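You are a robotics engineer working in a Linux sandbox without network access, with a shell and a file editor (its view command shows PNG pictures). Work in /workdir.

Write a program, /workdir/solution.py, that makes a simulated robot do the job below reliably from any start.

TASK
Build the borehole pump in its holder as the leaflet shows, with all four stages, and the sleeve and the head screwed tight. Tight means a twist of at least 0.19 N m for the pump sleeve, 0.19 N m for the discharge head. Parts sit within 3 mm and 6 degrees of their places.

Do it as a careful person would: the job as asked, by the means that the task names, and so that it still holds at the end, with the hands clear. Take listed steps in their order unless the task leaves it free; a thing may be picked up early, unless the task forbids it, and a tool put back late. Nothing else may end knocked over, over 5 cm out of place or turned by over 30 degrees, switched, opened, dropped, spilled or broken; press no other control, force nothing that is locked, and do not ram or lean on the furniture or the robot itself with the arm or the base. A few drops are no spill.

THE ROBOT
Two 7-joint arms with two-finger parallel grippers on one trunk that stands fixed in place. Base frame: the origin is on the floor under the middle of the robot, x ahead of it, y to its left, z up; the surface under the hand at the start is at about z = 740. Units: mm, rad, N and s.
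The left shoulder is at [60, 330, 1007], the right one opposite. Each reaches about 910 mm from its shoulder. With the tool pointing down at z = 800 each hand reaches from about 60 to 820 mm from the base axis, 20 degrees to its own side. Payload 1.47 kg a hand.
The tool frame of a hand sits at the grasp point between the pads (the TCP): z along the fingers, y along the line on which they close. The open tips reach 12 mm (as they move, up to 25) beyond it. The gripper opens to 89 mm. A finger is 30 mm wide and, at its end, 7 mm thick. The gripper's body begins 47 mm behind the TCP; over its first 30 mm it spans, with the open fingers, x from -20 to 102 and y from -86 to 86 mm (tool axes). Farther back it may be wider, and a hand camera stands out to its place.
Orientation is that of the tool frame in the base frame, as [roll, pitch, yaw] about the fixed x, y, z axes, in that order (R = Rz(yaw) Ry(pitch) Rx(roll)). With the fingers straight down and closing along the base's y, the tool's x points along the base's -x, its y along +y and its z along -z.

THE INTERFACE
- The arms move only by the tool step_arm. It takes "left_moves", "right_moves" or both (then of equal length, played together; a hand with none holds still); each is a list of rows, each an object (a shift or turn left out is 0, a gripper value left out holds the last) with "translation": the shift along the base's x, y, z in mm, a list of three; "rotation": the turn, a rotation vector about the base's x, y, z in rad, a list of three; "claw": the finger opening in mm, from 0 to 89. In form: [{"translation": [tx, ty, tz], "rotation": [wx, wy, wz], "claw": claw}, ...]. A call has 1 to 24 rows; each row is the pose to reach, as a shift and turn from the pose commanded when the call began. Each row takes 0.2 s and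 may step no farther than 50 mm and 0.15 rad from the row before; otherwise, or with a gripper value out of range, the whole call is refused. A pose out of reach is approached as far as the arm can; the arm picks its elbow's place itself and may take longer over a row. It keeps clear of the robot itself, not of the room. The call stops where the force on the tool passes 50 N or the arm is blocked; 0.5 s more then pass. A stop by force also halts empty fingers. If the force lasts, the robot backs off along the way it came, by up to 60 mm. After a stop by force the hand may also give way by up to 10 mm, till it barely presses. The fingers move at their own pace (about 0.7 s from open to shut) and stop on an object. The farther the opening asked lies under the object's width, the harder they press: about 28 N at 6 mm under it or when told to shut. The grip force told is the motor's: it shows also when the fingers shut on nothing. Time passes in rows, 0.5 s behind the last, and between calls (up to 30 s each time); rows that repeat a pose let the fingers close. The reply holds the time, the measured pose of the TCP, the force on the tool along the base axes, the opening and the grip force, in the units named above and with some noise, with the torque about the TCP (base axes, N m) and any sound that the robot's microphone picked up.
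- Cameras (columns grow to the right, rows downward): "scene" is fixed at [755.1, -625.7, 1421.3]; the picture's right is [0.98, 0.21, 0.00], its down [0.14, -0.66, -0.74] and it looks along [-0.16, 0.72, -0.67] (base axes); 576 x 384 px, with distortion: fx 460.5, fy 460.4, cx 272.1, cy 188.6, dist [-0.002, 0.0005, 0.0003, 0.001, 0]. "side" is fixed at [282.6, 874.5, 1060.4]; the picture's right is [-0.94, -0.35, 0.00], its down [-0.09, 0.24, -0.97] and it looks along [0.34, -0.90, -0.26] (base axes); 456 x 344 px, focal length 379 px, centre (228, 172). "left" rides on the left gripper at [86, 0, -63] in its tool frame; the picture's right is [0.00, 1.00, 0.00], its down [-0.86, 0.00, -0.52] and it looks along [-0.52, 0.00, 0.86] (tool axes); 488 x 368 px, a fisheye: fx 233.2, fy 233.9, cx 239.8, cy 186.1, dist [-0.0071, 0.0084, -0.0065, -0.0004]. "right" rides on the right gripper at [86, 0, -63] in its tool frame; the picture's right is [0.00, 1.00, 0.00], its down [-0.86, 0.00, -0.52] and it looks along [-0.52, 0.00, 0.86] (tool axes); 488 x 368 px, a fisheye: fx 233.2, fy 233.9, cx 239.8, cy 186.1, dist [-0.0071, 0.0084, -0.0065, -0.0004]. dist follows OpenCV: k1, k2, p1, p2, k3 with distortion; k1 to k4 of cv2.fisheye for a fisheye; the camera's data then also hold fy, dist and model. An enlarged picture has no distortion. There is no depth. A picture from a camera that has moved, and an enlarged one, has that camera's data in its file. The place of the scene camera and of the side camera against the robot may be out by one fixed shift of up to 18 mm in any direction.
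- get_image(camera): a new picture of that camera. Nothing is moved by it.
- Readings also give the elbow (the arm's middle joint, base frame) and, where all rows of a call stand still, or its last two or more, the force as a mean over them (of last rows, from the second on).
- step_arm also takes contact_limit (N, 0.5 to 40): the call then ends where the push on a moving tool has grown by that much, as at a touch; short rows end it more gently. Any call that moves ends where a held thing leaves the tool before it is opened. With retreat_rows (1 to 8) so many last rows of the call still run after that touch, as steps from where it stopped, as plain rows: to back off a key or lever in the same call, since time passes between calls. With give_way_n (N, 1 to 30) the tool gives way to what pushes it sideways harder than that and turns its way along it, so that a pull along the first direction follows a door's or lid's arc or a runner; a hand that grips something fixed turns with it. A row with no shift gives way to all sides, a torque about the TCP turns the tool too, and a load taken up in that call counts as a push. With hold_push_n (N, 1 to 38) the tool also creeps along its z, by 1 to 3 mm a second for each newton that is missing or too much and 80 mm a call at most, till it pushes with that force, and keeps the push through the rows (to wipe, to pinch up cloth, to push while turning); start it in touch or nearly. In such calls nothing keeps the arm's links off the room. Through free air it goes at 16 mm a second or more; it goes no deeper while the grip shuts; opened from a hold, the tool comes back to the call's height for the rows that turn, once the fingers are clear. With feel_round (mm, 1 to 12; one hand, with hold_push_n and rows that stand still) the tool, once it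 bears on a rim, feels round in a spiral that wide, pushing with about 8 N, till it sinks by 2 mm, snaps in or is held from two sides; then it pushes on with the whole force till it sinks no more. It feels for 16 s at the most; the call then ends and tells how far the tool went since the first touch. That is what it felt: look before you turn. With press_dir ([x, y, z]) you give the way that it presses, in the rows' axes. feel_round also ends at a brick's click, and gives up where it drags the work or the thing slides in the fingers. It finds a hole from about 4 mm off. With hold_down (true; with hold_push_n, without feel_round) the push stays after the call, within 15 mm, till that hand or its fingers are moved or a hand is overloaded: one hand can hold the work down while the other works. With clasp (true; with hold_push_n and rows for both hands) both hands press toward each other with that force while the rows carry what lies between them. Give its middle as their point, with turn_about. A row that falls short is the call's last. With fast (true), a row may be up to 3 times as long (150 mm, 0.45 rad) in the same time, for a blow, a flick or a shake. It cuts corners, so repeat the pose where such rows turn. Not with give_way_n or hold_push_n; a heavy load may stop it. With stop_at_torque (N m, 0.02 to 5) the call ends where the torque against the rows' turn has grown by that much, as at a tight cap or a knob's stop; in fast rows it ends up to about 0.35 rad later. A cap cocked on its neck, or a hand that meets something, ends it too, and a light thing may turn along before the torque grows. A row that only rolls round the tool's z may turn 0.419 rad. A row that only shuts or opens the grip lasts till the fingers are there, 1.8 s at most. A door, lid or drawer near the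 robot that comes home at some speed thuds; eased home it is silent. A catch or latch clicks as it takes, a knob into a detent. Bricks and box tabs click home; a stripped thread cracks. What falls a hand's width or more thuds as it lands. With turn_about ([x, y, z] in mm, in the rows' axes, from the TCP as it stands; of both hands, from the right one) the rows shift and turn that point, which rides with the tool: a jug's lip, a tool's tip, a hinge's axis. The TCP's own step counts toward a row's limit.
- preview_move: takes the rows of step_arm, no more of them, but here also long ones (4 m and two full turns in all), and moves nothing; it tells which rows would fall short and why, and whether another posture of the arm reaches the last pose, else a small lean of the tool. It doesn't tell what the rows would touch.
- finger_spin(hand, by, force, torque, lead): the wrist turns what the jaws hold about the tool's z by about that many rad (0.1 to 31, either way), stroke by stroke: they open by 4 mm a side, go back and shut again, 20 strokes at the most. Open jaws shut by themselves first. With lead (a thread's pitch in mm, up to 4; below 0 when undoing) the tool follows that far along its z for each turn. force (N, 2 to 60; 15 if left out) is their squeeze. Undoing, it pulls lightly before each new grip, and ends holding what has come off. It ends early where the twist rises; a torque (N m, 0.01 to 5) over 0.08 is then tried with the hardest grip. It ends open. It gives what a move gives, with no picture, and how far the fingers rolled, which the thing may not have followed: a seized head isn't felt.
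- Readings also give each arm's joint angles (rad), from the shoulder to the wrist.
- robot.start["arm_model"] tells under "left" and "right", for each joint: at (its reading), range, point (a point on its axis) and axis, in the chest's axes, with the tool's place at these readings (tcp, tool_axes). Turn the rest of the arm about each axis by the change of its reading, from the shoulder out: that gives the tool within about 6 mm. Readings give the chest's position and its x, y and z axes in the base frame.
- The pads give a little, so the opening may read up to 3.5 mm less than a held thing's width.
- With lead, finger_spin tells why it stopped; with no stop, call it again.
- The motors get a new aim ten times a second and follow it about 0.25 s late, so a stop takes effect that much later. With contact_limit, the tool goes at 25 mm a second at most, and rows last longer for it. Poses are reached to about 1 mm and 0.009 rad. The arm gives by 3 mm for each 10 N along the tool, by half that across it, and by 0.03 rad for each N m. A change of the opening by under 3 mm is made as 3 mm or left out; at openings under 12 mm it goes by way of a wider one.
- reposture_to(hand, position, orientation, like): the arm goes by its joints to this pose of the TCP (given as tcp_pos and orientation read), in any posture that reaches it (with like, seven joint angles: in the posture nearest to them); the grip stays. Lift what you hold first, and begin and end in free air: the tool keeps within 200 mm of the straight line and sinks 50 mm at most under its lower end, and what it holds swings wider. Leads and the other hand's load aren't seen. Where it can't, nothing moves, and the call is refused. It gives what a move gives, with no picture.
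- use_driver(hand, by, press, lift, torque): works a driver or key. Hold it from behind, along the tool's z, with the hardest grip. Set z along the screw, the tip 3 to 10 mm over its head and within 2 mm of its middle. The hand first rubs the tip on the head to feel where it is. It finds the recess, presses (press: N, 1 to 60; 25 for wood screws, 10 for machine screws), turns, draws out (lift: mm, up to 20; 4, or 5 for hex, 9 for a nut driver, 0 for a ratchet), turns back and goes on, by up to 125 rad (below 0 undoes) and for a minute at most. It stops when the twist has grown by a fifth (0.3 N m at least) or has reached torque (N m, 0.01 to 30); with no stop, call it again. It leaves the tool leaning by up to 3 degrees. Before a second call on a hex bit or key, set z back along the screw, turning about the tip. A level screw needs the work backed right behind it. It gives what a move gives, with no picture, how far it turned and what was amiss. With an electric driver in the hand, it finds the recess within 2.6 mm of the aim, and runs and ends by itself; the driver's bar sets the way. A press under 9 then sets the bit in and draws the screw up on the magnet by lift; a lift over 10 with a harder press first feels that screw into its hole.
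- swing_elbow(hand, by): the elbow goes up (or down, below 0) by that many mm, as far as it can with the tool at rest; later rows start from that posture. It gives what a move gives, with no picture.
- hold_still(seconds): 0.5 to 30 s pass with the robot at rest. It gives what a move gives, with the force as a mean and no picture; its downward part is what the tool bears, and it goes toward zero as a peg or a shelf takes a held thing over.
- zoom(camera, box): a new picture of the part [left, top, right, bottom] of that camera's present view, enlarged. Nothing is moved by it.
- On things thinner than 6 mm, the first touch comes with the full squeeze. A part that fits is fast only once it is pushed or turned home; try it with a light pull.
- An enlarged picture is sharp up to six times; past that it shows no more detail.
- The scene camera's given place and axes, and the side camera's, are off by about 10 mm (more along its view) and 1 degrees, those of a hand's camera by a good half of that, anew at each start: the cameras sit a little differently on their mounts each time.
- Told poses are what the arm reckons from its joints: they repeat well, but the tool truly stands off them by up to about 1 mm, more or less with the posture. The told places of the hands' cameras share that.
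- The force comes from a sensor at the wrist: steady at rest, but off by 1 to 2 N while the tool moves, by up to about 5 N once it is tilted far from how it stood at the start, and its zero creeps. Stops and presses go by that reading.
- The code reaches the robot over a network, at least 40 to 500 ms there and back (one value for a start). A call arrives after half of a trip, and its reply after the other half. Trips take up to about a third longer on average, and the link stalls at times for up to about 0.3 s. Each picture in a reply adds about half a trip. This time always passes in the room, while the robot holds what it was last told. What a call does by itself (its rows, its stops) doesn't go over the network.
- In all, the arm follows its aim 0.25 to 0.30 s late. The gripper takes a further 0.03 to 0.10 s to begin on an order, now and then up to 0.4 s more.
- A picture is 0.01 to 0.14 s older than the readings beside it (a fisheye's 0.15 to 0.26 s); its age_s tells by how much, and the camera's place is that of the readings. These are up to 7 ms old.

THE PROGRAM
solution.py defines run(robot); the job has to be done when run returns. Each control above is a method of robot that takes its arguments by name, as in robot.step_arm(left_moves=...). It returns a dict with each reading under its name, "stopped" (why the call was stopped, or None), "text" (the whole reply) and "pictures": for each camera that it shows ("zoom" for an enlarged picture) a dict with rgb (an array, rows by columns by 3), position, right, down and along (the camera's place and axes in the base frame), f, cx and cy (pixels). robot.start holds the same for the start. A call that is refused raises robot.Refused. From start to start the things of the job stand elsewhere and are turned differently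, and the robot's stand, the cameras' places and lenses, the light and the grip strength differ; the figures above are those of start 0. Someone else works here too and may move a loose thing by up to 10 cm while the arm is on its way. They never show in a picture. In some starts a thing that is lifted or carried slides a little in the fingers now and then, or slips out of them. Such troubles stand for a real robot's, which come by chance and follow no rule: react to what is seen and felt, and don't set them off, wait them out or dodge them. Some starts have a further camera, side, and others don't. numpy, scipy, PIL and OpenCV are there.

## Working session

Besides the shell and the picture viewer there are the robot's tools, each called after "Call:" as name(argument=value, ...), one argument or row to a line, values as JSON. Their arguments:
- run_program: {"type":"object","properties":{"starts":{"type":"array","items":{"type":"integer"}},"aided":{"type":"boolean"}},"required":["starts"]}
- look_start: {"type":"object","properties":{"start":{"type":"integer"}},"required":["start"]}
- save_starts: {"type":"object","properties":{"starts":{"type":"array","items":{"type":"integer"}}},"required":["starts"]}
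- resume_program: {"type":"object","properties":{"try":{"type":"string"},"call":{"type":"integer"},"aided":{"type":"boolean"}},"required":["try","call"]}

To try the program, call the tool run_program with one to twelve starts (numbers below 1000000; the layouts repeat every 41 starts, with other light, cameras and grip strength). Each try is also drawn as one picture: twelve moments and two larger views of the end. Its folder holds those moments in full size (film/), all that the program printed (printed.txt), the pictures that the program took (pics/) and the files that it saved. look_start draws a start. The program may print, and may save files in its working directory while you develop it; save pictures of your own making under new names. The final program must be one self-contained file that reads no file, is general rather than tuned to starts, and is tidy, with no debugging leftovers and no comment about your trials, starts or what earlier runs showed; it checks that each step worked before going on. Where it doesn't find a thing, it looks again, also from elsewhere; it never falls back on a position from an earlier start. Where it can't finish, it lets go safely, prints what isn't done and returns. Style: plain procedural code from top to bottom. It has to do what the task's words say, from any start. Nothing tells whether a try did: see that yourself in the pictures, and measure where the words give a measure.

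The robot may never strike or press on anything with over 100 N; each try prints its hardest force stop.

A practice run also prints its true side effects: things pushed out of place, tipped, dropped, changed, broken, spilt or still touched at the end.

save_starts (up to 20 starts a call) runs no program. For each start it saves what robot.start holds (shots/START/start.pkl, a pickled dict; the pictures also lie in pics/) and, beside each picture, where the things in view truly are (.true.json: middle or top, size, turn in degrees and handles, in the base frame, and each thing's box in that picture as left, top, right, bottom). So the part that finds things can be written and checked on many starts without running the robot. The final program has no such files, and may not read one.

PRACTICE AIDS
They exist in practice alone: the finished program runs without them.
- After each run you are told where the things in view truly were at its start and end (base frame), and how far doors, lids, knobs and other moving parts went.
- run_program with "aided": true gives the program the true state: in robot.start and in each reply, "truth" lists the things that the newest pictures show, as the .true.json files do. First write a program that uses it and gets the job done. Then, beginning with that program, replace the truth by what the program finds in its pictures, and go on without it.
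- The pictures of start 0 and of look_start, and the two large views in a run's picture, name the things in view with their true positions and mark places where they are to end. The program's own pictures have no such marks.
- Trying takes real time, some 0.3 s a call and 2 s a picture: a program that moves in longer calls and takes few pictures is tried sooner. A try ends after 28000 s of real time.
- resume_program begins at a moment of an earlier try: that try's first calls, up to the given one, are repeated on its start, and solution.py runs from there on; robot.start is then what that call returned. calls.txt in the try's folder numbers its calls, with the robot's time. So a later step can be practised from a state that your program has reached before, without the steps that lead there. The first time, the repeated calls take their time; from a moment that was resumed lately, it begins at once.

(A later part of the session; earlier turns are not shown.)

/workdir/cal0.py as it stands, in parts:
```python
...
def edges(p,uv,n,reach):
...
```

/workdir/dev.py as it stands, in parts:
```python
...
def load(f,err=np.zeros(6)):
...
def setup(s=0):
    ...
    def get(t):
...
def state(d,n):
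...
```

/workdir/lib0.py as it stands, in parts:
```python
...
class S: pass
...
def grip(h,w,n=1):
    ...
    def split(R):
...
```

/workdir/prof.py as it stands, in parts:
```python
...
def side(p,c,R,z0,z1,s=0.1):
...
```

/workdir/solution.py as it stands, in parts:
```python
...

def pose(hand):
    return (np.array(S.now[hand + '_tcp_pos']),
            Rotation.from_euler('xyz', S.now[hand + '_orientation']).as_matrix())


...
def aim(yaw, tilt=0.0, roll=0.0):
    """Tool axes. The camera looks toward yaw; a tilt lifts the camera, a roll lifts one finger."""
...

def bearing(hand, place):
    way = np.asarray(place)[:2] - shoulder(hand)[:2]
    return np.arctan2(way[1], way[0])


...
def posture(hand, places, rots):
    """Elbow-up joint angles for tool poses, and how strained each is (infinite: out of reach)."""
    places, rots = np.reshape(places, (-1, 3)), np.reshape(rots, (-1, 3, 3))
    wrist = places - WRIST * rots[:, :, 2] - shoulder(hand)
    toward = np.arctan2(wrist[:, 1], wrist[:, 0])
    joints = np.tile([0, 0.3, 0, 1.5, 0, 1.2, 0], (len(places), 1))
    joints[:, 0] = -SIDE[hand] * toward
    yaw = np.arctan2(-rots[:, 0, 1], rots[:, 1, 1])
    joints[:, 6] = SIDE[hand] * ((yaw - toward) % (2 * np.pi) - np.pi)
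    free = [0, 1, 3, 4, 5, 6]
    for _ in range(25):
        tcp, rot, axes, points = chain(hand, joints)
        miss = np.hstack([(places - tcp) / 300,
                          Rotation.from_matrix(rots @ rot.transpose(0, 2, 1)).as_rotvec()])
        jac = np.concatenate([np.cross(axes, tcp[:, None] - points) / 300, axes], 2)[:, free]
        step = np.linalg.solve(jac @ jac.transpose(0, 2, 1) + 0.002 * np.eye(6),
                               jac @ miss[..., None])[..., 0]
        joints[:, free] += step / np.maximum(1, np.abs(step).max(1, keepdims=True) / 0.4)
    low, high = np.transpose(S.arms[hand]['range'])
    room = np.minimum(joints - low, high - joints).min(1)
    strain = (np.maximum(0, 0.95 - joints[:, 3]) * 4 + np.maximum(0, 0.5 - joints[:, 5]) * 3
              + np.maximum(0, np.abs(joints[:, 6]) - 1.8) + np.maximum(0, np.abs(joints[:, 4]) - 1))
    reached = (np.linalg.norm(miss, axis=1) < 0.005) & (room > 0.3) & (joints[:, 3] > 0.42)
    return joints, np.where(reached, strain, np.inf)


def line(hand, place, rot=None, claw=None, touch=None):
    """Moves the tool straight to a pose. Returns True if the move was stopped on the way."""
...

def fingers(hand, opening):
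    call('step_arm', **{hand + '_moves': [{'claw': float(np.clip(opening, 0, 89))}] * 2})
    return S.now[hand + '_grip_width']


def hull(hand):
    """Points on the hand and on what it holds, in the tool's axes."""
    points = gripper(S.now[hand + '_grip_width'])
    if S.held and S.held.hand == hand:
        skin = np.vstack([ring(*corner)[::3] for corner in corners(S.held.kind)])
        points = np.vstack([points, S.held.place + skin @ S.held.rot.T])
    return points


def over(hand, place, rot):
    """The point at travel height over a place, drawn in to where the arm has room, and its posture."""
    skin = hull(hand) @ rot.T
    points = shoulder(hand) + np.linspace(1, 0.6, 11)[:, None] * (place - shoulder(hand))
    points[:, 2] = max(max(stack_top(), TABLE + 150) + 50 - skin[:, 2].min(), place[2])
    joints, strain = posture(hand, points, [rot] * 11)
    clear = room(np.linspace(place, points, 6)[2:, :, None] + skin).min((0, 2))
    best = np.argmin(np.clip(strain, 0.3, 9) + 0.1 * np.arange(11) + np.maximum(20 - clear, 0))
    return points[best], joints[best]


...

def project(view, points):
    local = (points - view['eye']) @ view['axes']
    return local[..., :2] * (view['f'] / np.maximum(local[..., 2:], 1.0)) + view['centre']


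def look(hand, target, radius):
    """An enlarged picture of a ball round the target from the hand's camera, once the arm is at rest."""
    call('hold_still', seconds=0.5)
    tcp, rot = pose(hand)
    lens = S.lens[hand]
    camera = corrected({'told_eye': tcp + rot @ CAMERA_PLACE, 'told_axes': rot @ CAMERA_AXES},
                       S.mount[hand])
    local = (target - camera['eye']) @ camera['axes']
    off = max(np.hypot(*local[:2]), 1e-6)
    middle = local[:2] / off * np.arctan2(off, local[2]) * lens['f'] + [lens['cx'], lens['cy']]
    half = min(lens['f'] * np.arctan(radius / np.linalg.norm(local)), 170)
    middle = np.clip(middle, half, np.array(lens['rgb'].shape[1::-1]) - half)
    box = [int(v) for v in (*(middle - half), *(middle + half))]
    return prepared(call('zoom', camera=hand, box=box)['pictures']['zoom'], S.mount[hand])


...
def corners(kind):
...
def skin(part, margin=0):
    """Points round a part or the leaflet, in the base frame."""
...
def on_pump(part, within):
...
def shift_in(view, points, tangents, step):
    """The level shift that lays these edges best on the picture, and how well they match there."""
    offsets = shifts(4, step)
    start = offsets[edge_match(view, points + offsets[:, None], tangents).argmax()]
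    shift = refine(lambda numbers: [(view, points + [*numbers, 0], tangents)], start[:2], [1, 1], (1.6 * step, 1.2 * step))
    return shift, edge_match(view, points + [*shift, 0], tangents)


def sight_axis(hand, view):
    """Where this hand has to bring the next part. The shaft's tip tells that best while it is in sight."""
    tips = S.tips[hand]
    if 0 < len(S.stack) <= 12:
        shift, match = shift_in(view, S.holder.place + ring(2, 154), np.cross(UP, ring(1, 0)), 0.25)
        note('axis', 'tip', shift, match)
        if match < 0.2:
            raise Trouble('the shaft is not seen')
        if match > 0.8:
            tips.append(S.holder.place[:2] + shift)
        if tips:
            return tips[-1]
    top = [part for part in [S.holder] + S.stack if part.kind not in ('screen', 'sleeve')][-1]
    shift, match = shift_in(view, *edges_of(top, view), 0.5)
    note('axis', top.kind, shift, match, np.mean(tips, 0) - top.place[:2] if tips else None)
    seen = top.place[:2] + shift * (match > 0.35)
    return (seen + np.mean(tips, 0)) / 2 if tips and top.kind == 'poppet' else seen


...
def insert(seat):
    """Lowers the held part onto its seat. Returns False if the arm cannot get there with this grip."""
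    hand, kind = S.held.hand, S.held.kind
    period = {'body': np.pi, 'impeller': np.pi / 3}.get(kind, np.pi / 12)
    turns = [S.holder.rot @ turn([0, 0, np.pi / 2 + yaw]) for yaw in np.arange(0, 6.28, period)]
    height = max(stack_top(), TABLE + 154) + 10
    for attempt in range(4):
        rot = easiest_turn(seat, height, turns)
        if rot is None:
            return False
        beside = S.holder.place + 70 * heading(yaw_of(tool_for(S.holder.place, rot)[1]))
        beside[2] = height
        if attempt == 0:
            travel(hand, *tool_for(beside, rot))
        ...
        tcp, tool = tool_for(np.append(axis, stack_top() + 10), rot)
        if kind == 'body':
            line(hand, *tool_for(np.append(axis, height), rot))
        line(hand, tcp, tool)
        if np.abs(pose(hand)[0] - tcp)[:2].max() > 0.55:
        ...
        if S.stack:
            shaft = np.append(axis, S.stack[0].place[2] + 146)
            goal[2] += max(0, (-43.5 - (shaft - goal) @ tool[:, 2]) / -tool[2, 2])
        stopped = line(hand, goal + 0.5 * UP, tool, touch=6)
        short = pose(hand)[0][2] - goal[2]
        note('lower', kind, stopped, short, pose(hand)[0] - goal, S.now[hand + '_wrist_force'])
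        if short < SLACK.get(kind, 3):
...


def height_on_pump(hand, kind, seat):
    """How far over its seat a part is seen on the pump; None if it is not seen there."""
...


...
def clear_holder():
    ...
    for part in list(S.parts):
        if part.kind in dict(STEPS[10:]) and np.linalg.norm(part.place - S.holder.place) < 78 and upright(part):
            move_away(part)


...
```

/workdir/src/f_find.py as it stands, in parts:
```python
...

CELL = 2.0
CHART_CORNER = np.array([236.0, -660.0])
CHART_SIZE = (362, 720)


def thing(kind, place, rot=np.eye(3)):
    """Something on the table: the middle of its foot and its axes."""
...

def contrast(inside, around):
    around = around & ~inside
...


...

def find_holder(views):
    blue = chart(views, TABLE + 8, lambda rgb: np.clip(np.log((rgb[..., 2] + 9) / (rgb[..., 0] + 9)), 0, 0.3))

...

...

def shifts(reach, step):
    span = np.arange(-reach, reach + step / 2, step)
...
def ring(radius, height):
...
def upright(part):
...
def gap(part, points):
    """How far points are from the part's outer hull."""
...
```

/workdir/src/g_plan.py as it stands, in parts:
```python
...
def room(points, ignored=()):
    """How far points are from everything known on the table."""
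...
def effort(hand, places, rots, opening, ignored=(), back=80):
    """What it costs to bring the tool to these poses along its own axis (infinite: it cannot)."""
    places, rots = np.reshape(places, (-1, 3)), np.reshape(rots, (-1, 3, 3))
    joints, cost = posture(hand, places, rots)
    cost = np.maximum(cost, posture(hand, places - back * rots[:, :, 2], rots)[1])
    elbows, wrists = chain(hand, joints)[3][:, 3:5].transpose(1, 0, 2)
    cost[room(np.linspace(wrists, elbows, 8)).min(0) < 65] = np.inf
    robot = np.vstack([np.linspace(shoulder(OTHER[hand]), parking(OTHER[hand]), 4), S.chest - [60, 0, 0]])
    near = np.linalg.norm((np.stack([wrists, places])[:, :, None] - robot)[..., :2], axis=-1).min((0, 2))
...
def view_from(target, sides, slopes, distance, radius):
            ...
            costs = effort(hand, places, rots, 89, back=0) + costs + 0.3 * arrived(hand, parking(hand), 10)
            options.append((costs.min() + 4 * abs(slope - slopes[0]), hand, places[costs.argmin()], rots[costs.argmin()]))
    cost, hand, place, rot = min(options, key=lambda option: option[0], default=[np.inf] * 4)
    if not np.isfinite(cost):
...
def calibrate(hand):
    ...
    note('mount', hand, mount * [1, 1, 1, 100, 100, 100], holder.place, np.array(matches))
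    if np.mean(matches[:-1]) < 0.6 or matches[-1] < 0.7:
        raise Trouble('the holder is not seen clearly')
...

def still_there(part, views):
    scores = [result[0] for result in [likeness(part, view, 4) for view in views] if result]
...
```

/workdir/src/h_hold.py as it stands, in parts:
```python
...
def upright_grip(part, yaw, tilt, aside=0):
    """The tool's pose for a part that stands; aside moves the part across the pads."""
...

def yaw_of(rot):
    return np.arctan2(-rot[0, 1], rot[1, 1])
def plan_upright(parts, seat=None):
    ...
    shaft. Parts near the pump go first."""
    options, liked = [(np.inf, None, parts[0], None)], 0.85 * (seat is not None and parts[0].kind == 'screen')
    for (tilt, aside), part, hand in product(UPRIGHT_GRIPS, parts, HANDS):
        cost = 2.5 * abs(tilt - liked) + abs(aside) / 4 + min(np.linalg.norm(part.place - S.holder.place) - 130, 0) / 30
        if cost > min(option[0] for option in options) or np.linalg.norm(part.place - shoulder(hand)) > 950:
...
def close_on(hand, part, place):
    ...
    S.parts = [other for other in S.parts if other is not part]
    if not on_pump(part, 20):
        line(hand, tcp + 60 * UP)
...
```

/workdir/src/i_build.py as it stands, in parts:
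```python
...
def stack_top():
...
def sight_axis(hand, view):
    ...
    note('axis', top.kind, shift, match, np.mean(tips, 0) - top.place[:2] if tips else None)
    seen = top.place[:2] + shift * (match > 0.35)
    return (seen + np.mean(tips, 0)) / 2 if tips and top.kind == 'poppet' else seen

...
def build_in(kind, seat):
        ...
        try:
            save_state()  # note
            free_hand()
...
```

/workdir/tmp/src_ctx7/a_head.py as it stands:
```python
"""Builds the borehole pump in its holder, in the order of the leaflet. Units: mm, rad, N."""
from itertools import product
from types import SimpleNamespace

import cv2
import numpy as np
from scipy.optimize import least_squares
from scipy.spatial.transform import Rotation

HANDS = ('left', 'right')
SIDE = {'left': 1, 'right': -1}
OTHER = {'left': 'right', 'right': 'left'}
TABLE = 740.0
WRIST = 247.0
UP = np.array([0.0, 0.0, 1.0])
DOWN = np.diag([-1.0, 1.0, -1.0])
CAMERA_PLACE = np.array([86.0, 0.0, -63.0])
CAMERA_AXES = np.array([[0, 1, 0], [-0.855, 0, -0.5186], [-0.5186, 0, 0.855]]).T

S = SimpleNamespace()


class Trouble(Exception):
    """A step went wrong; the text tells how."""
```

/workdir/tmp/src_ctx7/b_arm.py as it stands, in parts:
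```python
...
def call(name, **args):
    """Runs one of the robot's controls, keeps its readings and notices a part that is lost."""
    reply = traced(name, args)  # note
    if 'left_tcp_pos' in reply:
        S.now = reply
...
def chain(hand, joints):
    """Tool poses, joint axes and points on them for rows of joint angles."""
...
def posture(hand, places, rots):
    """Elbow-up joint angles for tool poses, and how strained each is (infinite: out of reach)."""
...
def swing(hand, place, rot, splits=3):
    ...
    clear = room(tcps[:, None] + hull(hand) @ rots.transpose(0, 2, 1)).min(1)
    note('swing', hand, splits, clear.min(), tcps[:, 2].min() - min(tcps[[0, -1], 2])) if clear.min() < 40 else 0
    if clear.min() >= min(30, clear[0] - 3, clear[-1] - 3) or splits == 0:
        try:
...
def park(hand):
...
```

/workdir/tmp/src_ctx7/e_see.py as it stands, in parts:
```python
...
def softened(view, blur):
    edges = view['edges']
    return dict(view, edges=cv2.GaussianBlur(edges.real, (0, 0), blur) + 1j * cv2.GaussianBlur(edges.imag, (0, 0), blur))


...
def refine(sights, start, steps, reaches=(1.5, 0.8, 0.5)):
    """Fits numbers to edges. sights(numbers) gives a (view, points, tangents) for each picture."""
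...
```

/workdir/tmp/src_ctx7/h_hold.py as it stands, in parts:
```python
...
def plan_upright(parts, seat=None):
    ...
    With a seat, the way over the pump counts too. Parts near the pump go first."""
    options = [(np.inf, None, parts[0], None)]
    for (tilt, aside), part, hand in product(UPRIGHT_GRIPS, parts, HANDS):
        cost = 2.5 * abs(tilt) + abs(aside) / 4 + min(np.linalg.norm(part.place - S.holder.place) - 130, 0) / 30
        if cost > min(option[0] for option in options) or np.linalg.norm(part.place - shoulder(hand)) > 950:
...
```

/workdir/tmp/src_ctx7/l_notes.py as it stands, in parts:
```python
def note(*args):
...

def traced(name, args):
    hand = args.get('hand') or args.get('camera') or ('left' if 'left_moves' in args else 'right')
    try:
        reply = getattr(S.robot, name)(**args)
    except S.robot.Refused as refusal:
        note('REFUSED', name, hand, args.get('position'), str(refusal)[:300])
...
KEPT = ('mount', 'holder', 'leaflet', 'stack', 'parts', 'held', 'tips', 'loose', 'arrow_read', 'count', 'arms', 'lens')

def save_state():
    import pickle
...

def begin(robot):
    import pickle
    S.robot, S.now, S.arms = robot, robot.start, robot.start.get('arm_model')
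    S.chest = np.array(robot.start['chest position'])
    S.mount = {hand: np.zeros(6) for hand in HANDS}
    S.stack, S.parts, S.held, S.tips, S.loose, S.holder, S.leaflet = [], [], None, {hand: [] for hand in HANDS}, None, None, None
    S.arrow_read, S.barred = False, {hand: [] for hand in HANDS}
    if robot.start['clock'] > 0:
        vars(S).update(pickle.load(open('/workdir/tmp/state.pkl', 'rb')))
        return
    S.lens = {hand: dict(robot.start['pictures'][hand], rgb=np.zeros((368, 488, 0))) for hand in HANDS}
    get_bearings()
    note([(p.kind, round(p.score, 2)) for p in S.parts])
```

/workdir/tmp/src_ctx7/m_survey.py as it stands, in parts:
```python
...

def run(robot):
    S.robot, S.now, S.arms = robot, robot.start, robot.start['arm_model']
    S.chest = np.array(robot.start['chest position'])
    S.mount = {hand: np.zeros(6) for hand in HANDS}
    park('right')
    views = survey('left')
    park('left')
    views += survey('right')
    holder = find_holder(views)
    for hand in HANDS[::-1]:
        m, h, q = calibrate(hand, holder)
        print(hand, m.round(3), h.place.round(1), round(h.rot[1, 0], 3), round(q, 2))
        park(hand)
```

```bash
cd /workdir; for k in holder seat poppet sleeve; do echo $k $(grep -h "axis $k" runs/04[0-9]*/notes.txt runs/05*/notes.txt | sed 's/^[^]]*\]//' | awk '{print $1}' | sort -n | awk '{a[NR]=$1} END{for(i=1;i<=NR;i++) if(i<8 || (i>22&&i<30)) printf "%s ",a[i]; print "n="NR}'); done; grep -h "mount" runs/0[345]*/notes.txt | sed 's/.*\[//; s/\]//' | awk '{print $NF}' | sort -n | head -12 | tr '\n' ' ';  grep -h "mount" runs/0[345]*/notes.txt | wc -l; grep -h "TROUBLE" -B4 runs/052_start2{38,40,41}/notes.txt | cut -c1-130; grep -h "grip .* \(False\|4[12].\|3[12].\)" -B1 runs/052*/notes.txt
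```

```text
holder 0.76 0.77 0.77 0.8 0.82 0.84 0.86 0.89 0.89 0.89 0.89 0.89 0.89 0.89 n=60
seat 0.62 0.65 0.65 0.65 0.65 0.66 0.67 0.92 0.92 0.92 0.92 0.92 0.92 0.92 n=45
poppet 0.21 0.23 0.24 0.25 0.25 0.26 0.27 0.32 0.33 0.85 0.86 0.87 0.88 0.89 n=67
sleeve 0.61 0.63 0.64 0.67 0.68 0.69 0.69 n=13
0.64 0.67 0.71 0.73 0.82 0.84 0.85 0.85 0.85 0.86 0.86 0.86 159
122 yaw body 57.3 1.67 0.65
122 plan (0.0, 'left')
129 locate body 0.78 0.77 [-0.05 -0.05  0.  ]
135 grip body 9.9 [ 0.15 -0.04 -1.11] 0.3
138 TROUBLE the body slipped out of the fingers
--
398 stray diffuser 538.0 -218.0 0.78
398 stray diffuser 594.0 24.0 0.15
398 stray diffuser 552.0 20.0 0.14
414 pose diffuser 0.6 [ 537.09 -216.83  747.9 ] 0.21
414 TROUBLE the diffuser was not gripped
--
568 seated impeller 2.0 0.78 0.78 0.36
568 plan (0.0, 'right')
577 locate diffuser 0.78 0.78 [ 0.46 -0.48  0.  ]
584 grip diffuser 49.2 [0.35 0.31 0.71] 0.02
585 TROUBLE the diffuser slipped out of the fingers
--
510 stray diffuser 646.0 80.0 0.14
510 stray diffuser 652.0 -14.0 0.14
510 stray diffuser 602.0 82.0 0.13
526 pose diffuser 0.7 [699.49 217.86 749.96] 4.23
526 TROUBLE the diffuser was not gripped
--
333 stray impeller 748.0 214.0 0.11
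333 stray impeller 414.0 102.0 0.11
333 stray impeller 618.0 20.0 0.06
347 pose impeller 0.83 [701.02  42.11 751.23] 0.94
347 TROUBLE the impeller was not gripped
540 locate sleeve 0.61 0.61 [0.62 1.68 0.01]
546 grip sleeve 58.0 [-0.11  0.15  0.64] 32.72
--
379 locate diffuser 0.77 0.78 [-0.71 -0.96  0.  ]
385 grip diffuser 42.1 [0.51 0.66 0.41] 0.02
--
598 locate sleeve 0.68 0.68 [ 0.03  2.33 -0.  ]
605 grip sleeve 58.0 [0.27 0.19 0.94] 32.6
--
491 locate diffuser 0.82 0.81 [-1.24  0.32  0.  ]
498 grip diffuser 42.2 [ 0.54  0.   -0.32] 14.84
--
316 locate impeller 0.83 0.84 [-0.74 -0.39  0.  ]
322 grip impeller 32.0 [-0.06 -0.41  0.25] 0.15
--
610 locate sleeve 0.66 0.68 [ 0.6   0.66 -0.  ]
616 grip sleeve 58.0 [-0.51 -0.1   0.14] 32.72
--
583 locate sleeve 0.62 0.63 [-1.69 -1.11  0.01]
589 grip sleeve 58.0 [ 0.2  -0.29  1.04] 32.72
```

```bash
cd /workdir; python3 - <<'EOF'
def sub(f,a,b):
    s=open(f).read(); assert s.count(a)==1,(f,a,s.count(a)); open(f,'w').write(s.replace(a,b))
sub('src/g_plan.py',"""    joints, cost = posture(hand, places, rots)
    cost = np.maximum(cost, posture(hand, places - back * rots[:, :, 2], rots)[1])
    elbows, wrists = chain(hand, joints)[3][:, 3:5].transpose(1, 0, 2)
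    cost[room(np.linspace(wrists, elbows, 8)).min(0) < 65] = np.inf
""","""    cost = np.zeros(len(places))
    for way in sorted({back, 0}, reverse=True):
        joints, strain = posture(hand, places - way * rots[:, :, 2], rots)
        elbows, wrists = chain(hand, joints)[3][:, 3:5].transpose(1, 0, 2)
        clear = room(np.linspace(wrists, elbows, 8)).min(0)
        cost = np.maximum(cost, strain + np.where(clear < 70, np.inf, np.maximum(110 - clear, 0) / 15))
""")
sub('src/g_plan.py',"matches[-1] < 0.7","matches[-1] < 0.55")
sub('src/i_build.py',"""    seen = top.place[:2] + shift * (match > 0.35)
""","""    if match < 0.4:
        raise Trouble(f'the {top.kind} is not seen in its place')
    seen = top.place[:2] + shift
""")
EOF
cat > t29.py <<'EOF'
from dev import *
for d in sorted(glob.glob('runs/052_*')+glob.glob('runs/045_*')):
    s=int(d.split('start')[-1]);setup(s%41)
    for f in sorted(glob.glob(d+'/state_*.pkl'),key=lambda f:int(f.split('_')[-1][:-4])):
        vars(S).update(pickle.load(open(f,'rb')))
        if len(S.stack)==1: break
    S.barred={h:[] for h in HANDS}
    part=[p for p in S.parts if p.kind=='screen'][0];out=[]
    for tilt in (0.62,0.75,0.85):
        best=[]
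        for hand in HANDS:
            poses=[upright_grip(part,y,tilt) for y in np.arange(0,6.28,np.pi/12)]
            c=effort(hand,*zip(*poses),71.5,[part]).min()
            above=thing('screen',[*S.holder.place[:2],stack_top()+10]);below=thing('screen',[*S.holder.place[:2],794])
            there=[posture(hand,*zip(*[upright_grip(a,yaw,tilt) for yaw in np.arange(12)*np.pi/6]))[1] for a in (above,below)]
            best.append((c+2*np.maximum(there[0],np.roll(there[0],1)).min(),c,there[0].min(),np.maximum(*there).min()))
        out.append(np.array(min(best)[1:]))
    print(s,part.place[:2].round(),S.holder.place[:2].round(),*out)
EOF
python3 t29.py
```

```text
220 [698. 341.] [570. 130.] [0.12 0.   0.2 ] [0.33 0.05 0.41] [0.41 0.26 0.51]
223 [669. 190.] [670.  30.] [0. 0. 0.] [0.   0.   0.03] [0.2  0.   0.23]
224 [653. 264.] [570.  80.] [0.25 0.   0.12] [0.45 0.04 0.41] [0.47 0.11 0.31]
225 [687. 483.] [570. 180.] [0.1  0.   0.28] [0.31 0.07 0.43] [0.39 0.31 0.53]
227 [685. -44.] [569. -19.] [0.   0.   0.03] [0.06 0.   0.27] [0.28 0.15 0.4 ]
228 [530. 344.] [620.  29.] [0.52 0.   0.02] [0.67 0.   0.24] [0.73 0.13 0.37]
229 [711. 220.] [570. -20.] [0.01 0.   0.03] [0.27 0.   0.27] [0.36 0.15 0.4 ]
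231 [698. 189.] [571. 179.] [0.06 0.   0.28] [0.29 0.07 0.43] [0.2  0.07 0.34]
232 [451.  49.] [570.  80.] [0.39 0.   0.  ] [0.52 0.   0.2 ] [0.67 0.11 0.31]
234 [593. 243.] [569. -20.] [0.   0.   0.09] [0.01 0.03 0.36] [0.36 0.21 0.45]
235 [733. 111.] [571.  30.] [0.   0.   0.11] [0.15 0.04 0.38] [0.22 0.22 0.46]
236 [727. 191.] [571.  80.] [0.   0.   0.12] [0.21 0.04 0.41] [0.3  0.24 0.49]
228 [530. 344.] [620.  29.] [0.52 0.   0.02] [0.67 0.   0.24] [0.73 0.13 0.37]
237 [647. 111.] [569.  80.] [inf  0.  0.] [inf 0.  0.2] [ inf 0.11 0.31]
238 [599. 291.] [569.  81.] [0.38 0.   0.13] [0.53 0.04 0.41] [0.61 0.24 0.49]
239 [ 444. -103.] [571. -21.] [0.27 0.   0.02] [0.56 0.   0.27] [0.77 0.21 0.45]
240 [687. 345.] [620.  29.] [0.14 0.   0.01] [0.35 0.   0.24] [0.43 0.12 0.36]
241 [679. 167.] [570.  79.] [0.12 0.   0.13] [0.44 0.   0.2 ] [0.26 0.11 0.31]
242 [345. 248.] [569.  30.] [0.76 0.   0.11] [0.91 0.04 0.38] [5.49 0.14 0.38]
243 [474. 141.] [570. -20.] [0.14 0.   0.09] [0.68 0.   0.27] [0.75 0.15 0.4 ]
244 [463. 275.] [570. 131.] [0.65 0.   0.2 ] [0.75 0.05 0.42] [0.82 0.26 0.51]
245 [659. 481.] [570. 179.] [0.17 0.   0.28] [0.37 0.07 0.43] [0.47 0.31 0.53]
```

```bash
cd /workdir; python3 - <<'EOF'
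def sub(f,a,b):
    s=open(f).read(); assert s.count(a)==1,(f,a,s.count(a)); open(f,'w').write(s.replace(a,b))
sub('src/h_hold.py',"""    options, liked = [(np.inf, None, parts[0], None)], 0.85 * (seat is not None and parts[0].kind == 'screen')
""","""    options = [(np.inf, None, parts[0], None)]
    liked, weight = (0.85, 6) if seat is not None and parts[0].kind == 'screen' else (0, 2.5)
""")
sub('src/h_hold.py',"cost = 2.5 * abs(tilt - liked) +","cost = weight * abs(tilt - liked) +")
EOF
cat > t30.py <<'EOF'
"""smallest clearances of the arm links and the hand along all recorded moves"""
from dev import *
import re,ast,sys
for d in sorted(sum([glob.glob(p) for p in sys.argv[1:]],[])):
    s=int(d.split('start')[-1]);setup(s%41)
    n=sorted(int(f.split('_')[-1][:-4]) for f in glob.glob(d+'/state_*.pkl'));cur=None;last={};worst=[]
    for l in open(d+'/trace.txt'):
        w=l.split();k=int(w[0])
        if w[2] not in('step','repo') or k<=n[0]: 
            continue
        m=max(x for x in n if x<k)
        if m!=cur: state(d,m);cur=m
        hand={'l':'left','r':'right'}[w[3]]
        j=np.array(ast.literal_eval(re.findall(r'\[[-0-9., ]+\]',l)[3]))
        J=np.linspace(last.get(hand,j),j,8);last[hand]=j
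        tcp,rot,ax,pt=chain(hand,J)
        things=[S.leaflet]+S.stack
        fore=np.linspace(pt[:,4],pt[:,3],12);neck=np.linspace(pt[:,6],pt[:,5],4);upper=np.linspace(pt[:,3],pt[:,1],8)
        c=[(gap(p,np.vstack([fore,neck])).min(),p.kind) for p in things]
        worst.append((round(min(c)[0]),k,w[2],w[3],min(c)[1],int(np.vstack([fore,neck])[...,2].min()-TABLE)))
    print(d[5:],sorted(worst)[:2],'lowest',min(w[-1] for w in worst))
EOF
python3 t30.py 'runs/052_*' 'runs/045_*'
```

```text
045_start220 [(77, 340, 'step', 'l', 'spider', 191), (77, 341, 'step', 'l', 'spider', 190)] lowest 150
045_start223 [(106, 172, 'step', 'l', 'body', 259), (106, 173, 'step', 'l', 'body', 259)] lowest 69
045_start224 [(89, 441, 'step', 'l', 'sleeve', 182), (89, 442, 'step', 'l', 'sleeve', 182)] lowest 151
045_start225 [(62, 457, 'step', 'l', 'sleeve', 182), (62, 458, 'step', 'l', 'sleeve', 182)] lowest 140
045_start227 [(74, 439, 'step', 'l', 'sleeve', 182), (74, 440, 'step', 'l', 'sleeve', 182)] lowest 67
045_start228 [(69, 522, 'step', 'l', 'seat', 127), (74, 521, 'step', 'l', 'diffuser', 98)] lowest 98
045_start229 [(98, 122, 'step', 'l', 'body', 174), (98, 123, 'step', 'l', 'body', 174)] lowest 67
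045_start231 [(107, 111, 'step', 'l', 'body', 261), (107, 112, 'step', 'l', 'body', 261)] lowest 184
045_start232 [(81, 522, 'step', 'l', 'sleeve', 183), (81, 523, 'step', 'l', 'sleeve', 182)] lowest 83
045_start234 [(91, 357, 'step', 'r', 'seat', 190), (91, 358, 'step', 'r', 'seat', 190)] lowest 98
045_start235 [(82, 144, 'step', 'l', 'body', 182), (82, 145, 'step', 'l', 'body', 182)] lowest 69
045_start236 [(91, 122, 'step', 'l', 'body', 174), (91, 123, 'step', 'l', 'body', 174)] lowest 66
052_start228 [(68, 399, 'step', 'l', 'seat', 81), (74, 398, 'step', 'l', 'diffuser', 68)] lowest 68
052_start237 [(76, 429, 'step', 'l', 'poppet', 242), (81, 441, 'step', 'l', 'sleeve', 177)] lowest 140
052_start238 [(84, 163, 'step', 'l', 'body', 175), (84, 164, 'step', 'l', 'body', 175)] lowest 67
052_start239 [(72, 127, 'step', 'l', 'body', 175), (72, 128, 'step', 'l', 'body', 174)] lowest 154
052_start240 [(77, 365, 'step', 'l', 'spider', 180), (77, 366, 'step', 'l', 'spider', 180)] lowest 70
052_start241 [(73, 463, 'step', 'l', 'sleeve', 183), (73, 464, 'step', 'l', 'sleeve', 183)] lowest 134
052_start242 [(89, 150, 'step', 'l', 'body', 182), (89, 151, 'step', 'l', 'body', 182)] lowest 161
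052_start243 [(65, 400, 'step', 'r', 'seat', 80), (76, 399, 'step', 'r', 'diffuser', 67)] lowest 67
052_start244 [(95, 151, 'step', 'l', 'body', 182), (95, 152, 'step', 'l', 'body', 182)] lowest 125
052_start245 [(23, 462, 'step', 'l', 'seat', 69), (23, 463, 'step', 'l', 'seat', 84)] lowest 69
```

```bash
cd /workdir; cp -r src tmp/src_ctx8a; cd src; rm -f m_survey.py; git --version >/dev/null 2>&1; mv b_arm.py c_arm.py; mv c_cam.py d_cam.py; mv d_shape.py b_shape.py; mv j_sleeve.py i_stand.py; mv i_build.py j_build.py
python3 - <<'EOF'
def sub(f,a,b):
    s=open(f).read(); assert s.count(a)==1,(f,a,s.count(a)); open(f,'w').write(s.replace(a,b))
open('a_head.py','w').write('''"""Builds the borehole pump in its holder, in the order of the leaflet. Units: mm, rad, N.

The hand cameras find the holder and the parts by laying the parts' outlines on the pictures. Each part is
then gripped, sighted together with the pump, lowered by touch and looked at on its seat. A part that has
been moved, has slipped or has fallen over is looked for anew and stood up.
"""
from itertools import product
from types import SimpleNamespace

import cv2
import numpy as np
from scipy.optimize import least_squares
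from scipy.spatial.transform import Rotation

# ---------------------------------------------------------------- the robot

HANDS = ('left', 'right')
SIDE = {'left': 1, 'right': -1}
OTHER = {'left': 'right', 'right': 'left'}
TABLE = 740.0
WRIST = 247.0  # from the TCP back to the wrist
UP = np.array([0.0, 0.0, 1.0])
DOWN = np.diag([-1.0, 1.0, -1.0])
CAMERA_PLACE = np.array([86.0, 0.0, -63.0])
CAMERA_AXES = np.array([[0, 1, 0], [-0.855, 0, -0.5186], [-0.5186, 0, 0.855]]).T

# A chart is a plan of the table: the size of its cells, its corner, and its columns (x) and rows (y).
CELL = 2.0
CHART_CORNER = np.array([236.0, -660.0])
CHART_SIZE = (362, 720)

''')
sub('f_find.py',"""
CELL = 2.0
CHART_CORNER = np.array([236.0, -660.0])
CHART_SIZE = (362, 720)

""","")
open('b_shape.py','w').write('''# ---------------------------------------------------------------- the pump

# The leaflet's order, with the height of each part's foot over the table once it is in place.
STEPS = [('body', 8), ('screen', 18), ('impeller', 54), ('diffuser', 54), ('impeller', 74), ('diffuser', 74),
         ('impeller', 94), ('diffuser', 94), ('impeller', 114), ('diffuser', 114), ('spider', 134),
         ('bush', 134), ('seat', 150), ('poppet', 161), ('sleeve', 42), ('head', 170)]
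# How far short of its seat a part may stop and yet be guided home when it is let go.
SLACK = {'body': 4, 'impeller': 14, 'diffuser': 14, 'bush': 10, 'seat': 7, 'poppet': 4, 'head': 2}
HEAVY = ('body', 'sleeve', 'head')
# How far over its seat a threaded part rests before it is screwed down; the pitch; the twist asked (N m).
THREAD = {'sleeve': 5.0, 'head': 4.0}
PITCH = 1.5
TIGHT = 0.19

# Sections of the parts: (radius, height) corners, counter-clockwise. A third entry marks a corner
# that shows as an edge from every side.
SECTION = {
    'body': [(0, 0), (28.5, 0), (28.5, 8), (29, 8), (29, 9.8, 1), (25.3, 10), (25.3, 13), (15, 13), (15, 33.3),
             (25.3, 33.3), (25.3, 44.5), (23.8, 46, 1), (5.5, 46), (5.5, 123), (4, 126), (4, 144), (2, 146), (0, 146)],
    'screen': [(26.2, 0, 1), (28.9, 0, 1), (28.9, 24, 1), (26.2, 24, 1)],
    'impeller': [(5.6, 0, 1), (19.9, 0, 1), (19.9, 9, 1), (11.8, 9.8, 1), (11.8, 2), (8.5, 2), (8.5, 18.3),
                 (7.8, 19), (5.6, 19, 1)],
    'diffuser': [(21, 1), (22, 0, 1), (24.8, 0, 1), (25.3, 0.5), (25.3, 19), (24.3, 20), (22.3, 20), (22.3, 15),
                 (11, 15), (11, 20), (9, 20, 1), (9, 12, 1), (21, 12)],
    'spider': [(7.3, 1), (8.3, 0), (11.5, 0), (11.5, 6), (21, 6), (21, 0), (24.3, 0), (25.3, 1), (25.3, 15),
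               (24.3, 16), (21, 16), (21, 10), (11.5, 10), (11.5, 16), (8.3, 16), (7.3, 15)],
    'bush': [(4.3, 0, 1), (6, 0), (7, 1), (7, 16), (8.9, 16), (8.9, 23.2), (8.1, 24, 1), (4.3, 24, 1)],
    'seat': [(9.6, 1.5), (11, 0, 1), (24.8, 0, 1), (25.3, 0.5), (25.3, 17), (24.4, 18), (14.5, 18.2, 1),
             (12.5, 18.2, 1), (9.6, 15.3)],
    'poppet': [(0, 0), (7.5, 0), (9, 1.5), (9, 7.5), (15, 7.5), (15, 11), (13, 12.3), (6, 12.3), (6, 27),
               (5, 28), (0, 28)],
    'sleeve': [(26.2, 0, 1), (28.9, 0, 1), (28.9, 136, 1), (26.2, 136, 1)],
    'head': [(18, 0, 1), (24, 0), (25.5, 1.5), (25.5, 8.2), (28.9, 8.2), (28.9, 21.5), (26.5, 24, 1),
             (21.3, 24), (21.3, 43), (20.5, 44), (14.3, 44, 1), (12.9, 42.6, 1), (12.9, 22), (18, 22)],
}
# Rims that show from above, as (radius, height).
RIMS = {'body': [(24.5, 46), (28.7, 4)], 'screen': [(27.5, 24)], 'impeller': [(19.9, 9)], 'diffuser': [(24.8, 19)],
        'spider': [(24.8, 15)], 'bush': [(8.7, 23)], 'seat': [(25, 17)], 'poppet': [(15, 10)],
        'sleeve': [(27.5, 136)], 'head': [(28.5, 22)]}
# How the parts are told apart: a ring on the top (radius, height); the ranges of that ring's red, blue
# and brightness against the table, and of the middle's unevenness.
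LOOKS = {
    'body': ((15, 46), (-0.06, 0.05), (-0.07, 0.07), (-0.4, 0.9), (0.17, 9)),
    'screen': ((27.5, 24), (-0.06, 0.05), (-0.07, 0.07), (-0.4, 0.9), (0, 0.07)),
    'impeller': ((16, 9.4), (-0.04, 0.07), (-0.16, -0.04), (0.3, 0.8), (0, 9)),
    'diffuser': ((17, 17), (-0.5, -0.12), (0.13, 0.4), (-0.5, 0.1), (0, 9)),
    'spider': ((16, 12), (-0.05, 0.1), (-0.1, 0.05), (-2.5, -0.6), (0, 9)),
    'bush': ((6.8, 24), (-0.05, 0.28), (-0.8, -0.1), (-0.5, 0.8), (0, 9)),
    'seat': ((20, 18), (-0.7, -0.28), (-0.55, -0.28), (-0.2, 0.4), (0, 9)),
    'poppet': ((9, 12.3), (0.08, 0.22), (-1.3, -0.7), (0.0, 0.5), (0, 9)),
    'head': ((25, 24), (0.05, 0.32), (-1.0, -0.25), (-0.6, 0.7), (0, 9)),
}

# Where a standing part is gripped: its width there, the finger tips' height, and the lowest they may come.
GRIP = {'body': (10, 80, 50), 'screen': (57.5, 14, 2), 'impeller': (40, 1.5, 1.5), 'diffuser': (50, 10, 2),
        'spider': (50, 6, 2), 'bush': (17.7, 16, 2), 'seat': (50.4, 8, 2), 'poppet': (12, 16, 13.5),
        'sleeve': (58, 107, 2), 'head': (57, 11, 2)}
# Grips on a standing part: the hand's tilt, and how far the part sits off the pads' middle.
UPRIGHT_GRIPS = [(0, 0), (0.26, 0), (-0.26, 0), (0.44, 0), (-0.44, 0), (0.62, 0), (0, 9), (0, -9), (0.85, 0)]
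# For a part that does not stand: the heights at which it can be gripped, and its axis' tilt when it lies.
BANDS = {'body': [62, 75], 'screen': [12], 'impeller': [4.5], 'diffuser': [10], 'spider': [8], 'bush': [20],
         'seat': [9], 'poppet': [21], 'sleeve': [40, 68, 96], 'head': [15]}
LYING = dict.fromkeys(SECTION, np.pi / 2) | {'body': 1.69, 'bush': 1.45, 'poppet': 0.84}

S = SimpleNamespace()  # what is known of the robot and the table; see begin()


class Trouble(Exception):
    """A step went wrong; the text tells how."""
''')
sub('c_arm.py',"    reply = traced(name, args)  # note\n","    reply = getattr(S.robot, name)(**args)\n")
sub('c_arm.py',"""    note('swing', hand, splits, clear.min(), tcps[:, 2].min() - min(tcps[[0, -1], 2])) if clear.min() < 40 else 0
""","")
sub('j_build.py',"save_state()  # note","note_state()")
open('k_begin.py','w').write('''

def begin(robot):
    """Sets up what is known at the start."""
    S.robot, S.now = robot, robot.start
    S.arms, S.lens = robot.start['arm_model'], robot.start['pictures']
    S.chest = np.array(robot.start['chest position'])
    S.mount = {hand: np.zeros(6) for hand in HANDS}  # how each camera sits off its told pose
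    S.tips = {hand: [] for hand in HANDS}  # where each hand has seen the shaft's tip
    S.barred = {hand: [] for hand in HANDS}  # wrist places that an arm did not reach
    S.holder = S.leaflet = None
    S.parts, S.stack = [], []  # the parts on the table, and those built in
    S.held = None  # the part in a hand, in that tool's axes
    S.loose = None  # a hand and the part that left it and has not been seen since
    S.arrow_read = False
''')
open('z_main.py','w').write('''

def run(robot):
    begin(robot)
    try:
        get_bearings()
        for kind, seat in STEPS:
            build_in(kind, TABLE + seat)
        print('The pump is built, with the sleeve and the head screwed tight.')
    except (Trouble, robot.Refused) as trouble:
        print(f'Stopped: {trouble}. Not done:', ', '.join(kind for kind, _ in STEPS[len(S.stack):]))
    for clear_up in (free_hand, lambda: park('left'), lambda: park('right')):
        try:
            clear_up()
        except (Trouble, robot.Refused) as trouble:
            print(f'While clearing up: {trouble}.')
''')
s=open('l_notes.py').read()
s=s[:s.index("def save_state")].replace("def traced(name, args):","def traced(robot, name, args):").replace("getattr(S.robot, name)(**args)","getattr(robot, name)(**args)")
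s+='''def note_state():
    import pickle
    pickle.dump({key: getattr(S, key) for key in KEPT}, open(f'state_{S.count}.pkl', 'wb'))


class Tracer:
    def __init__(self, robot):
        self.robot, self.Refused = robot, robot.Refused

    def __getattr__(self, name):
        return lambda **args: traced(self.robot, name, args)


plain_begin, plain_bearings, plain_build = begin, get_bearings, build_in


def begin(robot):
    import pickle
    if robot.start['clock'] > 0:
        saved = pickle.load(open('/workdir/tmp/state.pkl', 'rb'))
        robot.start.update(arm_model=saved['arms'], pictures=saved['lens'])
    plain_begin(robot)
    S.robot = Tracer(robot)
    S.lens = {hand: dict(S.lens[hand], rgb=np.zeros((368, 488, 0))) for hand in HANDS}
    if robot.start['clock'] > 0:
        vars(S).update(saved)


def get_bearings():
    if S.holder is None:
        plain_bearings()
        note([(p.kind, round(getattr(p, 'score', 0), 2)) for p in S.parts])


def build_in(kind, seat):
    if not any(part.kind == kind and part.place[2] == seat for part in S.stack):
        plain_build(kind, seat)
'''
open('l_notes.py','w').write(s)
EOF
cd ..; cat > mk.sh <<'EOF'
#!/bin/bash
cd /workdir
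if [ "$1" = final ]; then cat src/[a-k]_*.py src/z_main.py | grep -Ev '^\s*note(_truth|_state)?\(' > solution.py
else cat src/[a-l]_*.py src/${1:-z_main.py} > solution.py; fi
python3 -m py_compile solution.py; wc -l solution.py
EOF
./mk.sh final; awk 'length>120{print FILENAME": "FNR": "length}' solution.py; python3 -m pyflakes solution.py; grep -n "note" solution.py
```

```text
1519 solution.py
solution.py: 378: 121
solution.py: 819: 122
solution.py: 1049: 123
solution.py: 1273: 123
python3.13: No module named pyflakes
```

```bash
cd /workdir/src; python3 - <<'EOF'
def sub(f,a,b):
    s=open(f).read(); assert s.count(a)==1,(f,a,s.count(a)); open(f,'w').write(s.replace(a,b))
def doc(f,head,text): sub(f,head+'\n',head+'\n    """'+text+'"""\n')
sub('e_see.py','''    edges = view['edges']
    return dict(view, edges=cv2.GaussianBlur(edges.real, (0, 0), blur) + 1j * cv2.GaussianBlur(edges.imag, (0, 0), blur))
''','''    """The view with its edges blurred, so that a rough guess matches too."""
    real, imaginary = (cv2.GaussianBlur(part(view['edges']), (0, 0), blur) for part in (np.real, np.imag))
    return dict(view, edges=real + 1j * imaginary)
''')
sub('g_plan.py','''            options.append((costs.min() + 4 * abs(slope - slopes[0]), hand, places[costs.argmin()], rots[costs.argmin()]))
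''','''            best = costs.argmin()
            options.append((costs[best] + 4 * abs(slope - slopes[0]), hand, places[best], rots[best]))
''')
sub('h_hold.py','''        cost = weight * abs(tilt - liked) + abs(aside) / 4 + min(np.linalg.norm(part.place - S.holder.place) - 130, 0) / 30
''','''        nearness = max(130 - np.linalg.norm(part.place - S.holder.place), 0)
        cost = weight * abs(tilt - liked) + abs(aside) / 4 - nearness / 30
''')
sub('j_build.py','''    shift = refine(lambda numbers: [(view, points + [*numbers, 0], tangents)], start[:2], [1, 1], (1.6 * step, 1.2 * step))
''','''    shift = refine(lambda numbers: [(view, points + [*numbers, 0], tangents)], start[:2], [1, 1],
                   (1.6 * step, 1.2 * step))
''')
sub('a_head.py',"UP = np","PALM = 43.5  # how far behind the TCP a thing may reach between the fingers\nUP = np")
sub('b_shape.py',"HEAVY = ('body', 'sleeve', 'head')\n","""HEAVY = ('body', 'sleeve', 'head')
LATE = ('spider', 'bush', 'seat', 'poppet', 'sleeve', 'head')
SHAFT_TIP = 154  # its height over the table
""")
sub('j_build.py',"""    tips = S.tips[hand]
    if 0 < len(S.stack) <= 12:
        shift, match = shift_in(view, S.holder.place + ring(2, 154),""","""    tips, built = S.tips[hand], [part.kind for part in S.stack]
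    if 'body' in built and 'seat' not in built:
        shift, match = shift_in(view, S.holder.place + ring(2, SHAFT_TIP),""")
sub('j_build.py',"TABLE + 154)","TABLE + SHAFT_TIP)")
sub('j_build.py',"""            shaft = np.append(axis, S.stack[0].place[2] + 146)
            goal[2] += max(0, (-43.5 - (shaft - goal) @ tool[:, 2]) / -tool[2, 2])
""","""            behind = (goal - np.append(axis, TABLE + SHAFT_TIP)) @ tool[:, 2]
            goal[2] += max(behind - PALM, 0) / -tool[2, 2]
""")
sub('j_build.py','''    """Lowers the held part onto its seat. Returns False if the arm cannot get there with this grip."""''',
'''    """Lowers the held part onto its seat, or down the shaft as far as the palm allows.

    Returns False if the arm cannot get there with this grip."""''')
sub('j_build.py',"part.kind in dict(STEPS[10:]) and np.linalg.norm(part.place - S.holder.place) < 78 and upright(part)","part.kind in LATE and on_pump(part, 78) and upright(part)")
for f in ('h_hold.py','j_build.py'):
    s=open(f).read().replace('on_pump(','near_axis(').replace('height_near_axis','height_on_pump');open(f,'w').write(s)
doc('j_build.py','def near_axis(part, within):',"Whether a part's foot is this near the pump's axis.")
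doc('c_arm.py','def pose(hand):',"The place and the axes of a hand's tool.")
doc('c_arm.py','def bearing(hand, place):',"The way from a hand's shoulder to a place, as a yaw.")
doc('c_arm.py','def fingers(hand, opening):',"Moves the fingers and returns the opening at which they end.")
doc('d_cam.py','def project(view, points):',"The pixels at which points show in a view.")
doc('f_find.py','def contrast(inside, around):',"A pattern that sets the mean inside against the mean round it.")
doc('f_find.py','def find_holder(views):',"The holder, found by its blue plate; None if the views show none.")
doc('f_find.py','def shifts(reach, step):',"A square grid of level shifts.")
doc('g_plan.py','def still_there(part, views):',"False if views show the part's place and the part is not on it.")
doc('h_hold.py','def yaw_of(rot):',"The yaw that aim() takes for these tool axes.")
EOF
cd ..; ./mk.sh final;  awk 'length>120{print FILENAME": "FNR": "length}' solution.py; python3 - <<'EOF'
import ast,builtins
src=open('/workdir/solution.py').read();t=ast.parse(src)
defs={n.name for n in t.body if isinstance(n,(ast.FunctionDef,ast.ClassDef))}|{x.id for n in t.body if isinstance(n,ast.Assign) for x in n.targets if isinstance(x,ast.Name)}
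used={n.id for n in ast.walk(t) if isinstance(n,ast.Name) and isinstance(n.ctx,ast.Load)}
print('unused',defs-used)
for f in t.body:
    if isinstance(f,ast.FunctionDef):
        st={n.id for n in ast.walk(f) if isinstance(n,ast.Name) and isinstance(n.ctx,ast.Store)}|{a.arg for n in ast.walk(f) if isinstance(n,ast.arguments) for a in n.args}|{n.name for n in ast.walk(f) if isinstance(n,(ast.FunctionDef,ast.ExceptHandler)) and n is not f}
        ld={n.id for n in ast.walk(f) if isinstance(n,ast.Name) and isinstance(n.ctx,ast.Load)}
        if st-ld-{'_'}: print(f.name,'unused locals',st-ld-{'_'})
        und=ld-st-defs-set(dir(builtins))-{'np','cv2','product','SimpleNamespace','least_squares','Rotation'}
        if und: print(f.name,'undefined',und)
        if st&defs: print(f.name,'shadows',st&defs)
import re
print([i for i,(a,b,c) in enumerate(zip(src.split('\n'),src.split('\n')[1:],src.split('\n')[2:])) if a==b==c==''])
print([ (i,b) for i,(z,a,b) in enumerate(zip(src.split('\n'),src.split('\n')[1:],src.split('\n')[2:])) if (b.startswith('def ') or b.startswith('# ---')) and (a!='' or z!='')])
EOF
```

```text
1538 solution.py
unused {'run'}
call undefined {'args'}
posture shadows {'room'}
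hull shadows {'skin'}
over shadows {'skin'}
swing unused locals {None}
look shadows {'box'}
insert unused locals {'stopped'}
[426, 427]
[(12, '# ---------------------------------------------------------------- the robot'), (30, '# ---------------------------------------------------------------- the pump'), (101, '# ---------------------------------------------------------------- arms'), (103, 'def call(name, **args):'), (274, 'def corrected(view, error):'), (327, 'def corners(kind):'), (430, 'def thing(kind, place, rot=np.eye(3)):'), (764, 'def tip(opening):'), (846, 'def sweep(nudge=0.0):'), (1026, 'def carried():'), (1183, 'def label_end(sleeve, view):'), (1273, 'def stack_top():')]
```

```bash
cd /workdir/src; python3 - <<'EOF'
import re,glob
def sub(f,a,b):
    s=open(f).read(); assert s.count(a)==1,(f,a,s.count(a)); open(f,'w').write(s.replace(a,b))
sub('c_arm.py',"    room = np.minimum(joints - low","    margin = np.minimum(joints - low")
sub('c_arm.py',"(room > 0.3)","(margin > 0.3)")
sub('c_arm.py',"""        skin = np.vstack([ring(*corner)[::3] for corner in corners(S.held.kind)])
        points = np.vstack([points, S.held.place + skin @ S.held.rot.T])
""","""        points = np.vstack([points, skin(S.held)])
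""")
sub('c_arm.py',"    skin = hull(hand) @ rot.T\n","    shape = hull(hand) @ rot.T\n")
sub('c_arm.py',"50 - skin[:, 2].min()","50 - shape[:, 2].min()")
sub('c_arm.py',"[2:, :, None] + skin)","[2:, :, None] + shape)")
sub('d_cam.py',"    box = [int(v)","    frame = [int(v)")
sub('d_cam.py',"box=box","box=frame")
sub('j_build.py',"        stopped = line(hand, goal + 0.5 * UP, tool, touch=6)","        line(hand, goal + 0.5 * UP, tool, touch=6)")
sub('j_build.py',"note('lower', kind, stopped,","note('lower', kind, bool(S.now['stopped']),")
for f in sorted(glob.glob('[a-lz]_*.py')):
    s=open(f).read().strip('\n')+'\n'
    s={'a':'','b':'\n'}.get(f[0],'\n\n')+s
    open(f,'w').write(re.sub('\n\n\n\n+','\n\n\n',s))
EOF
cd ..; ./mk.sh final; python3 -c "
s=open('solution.py').read();print(s.count('\n\n\n\n'))"; ./mk.sh
```

```text
1537 solution.py
0
1641 solution.py
```

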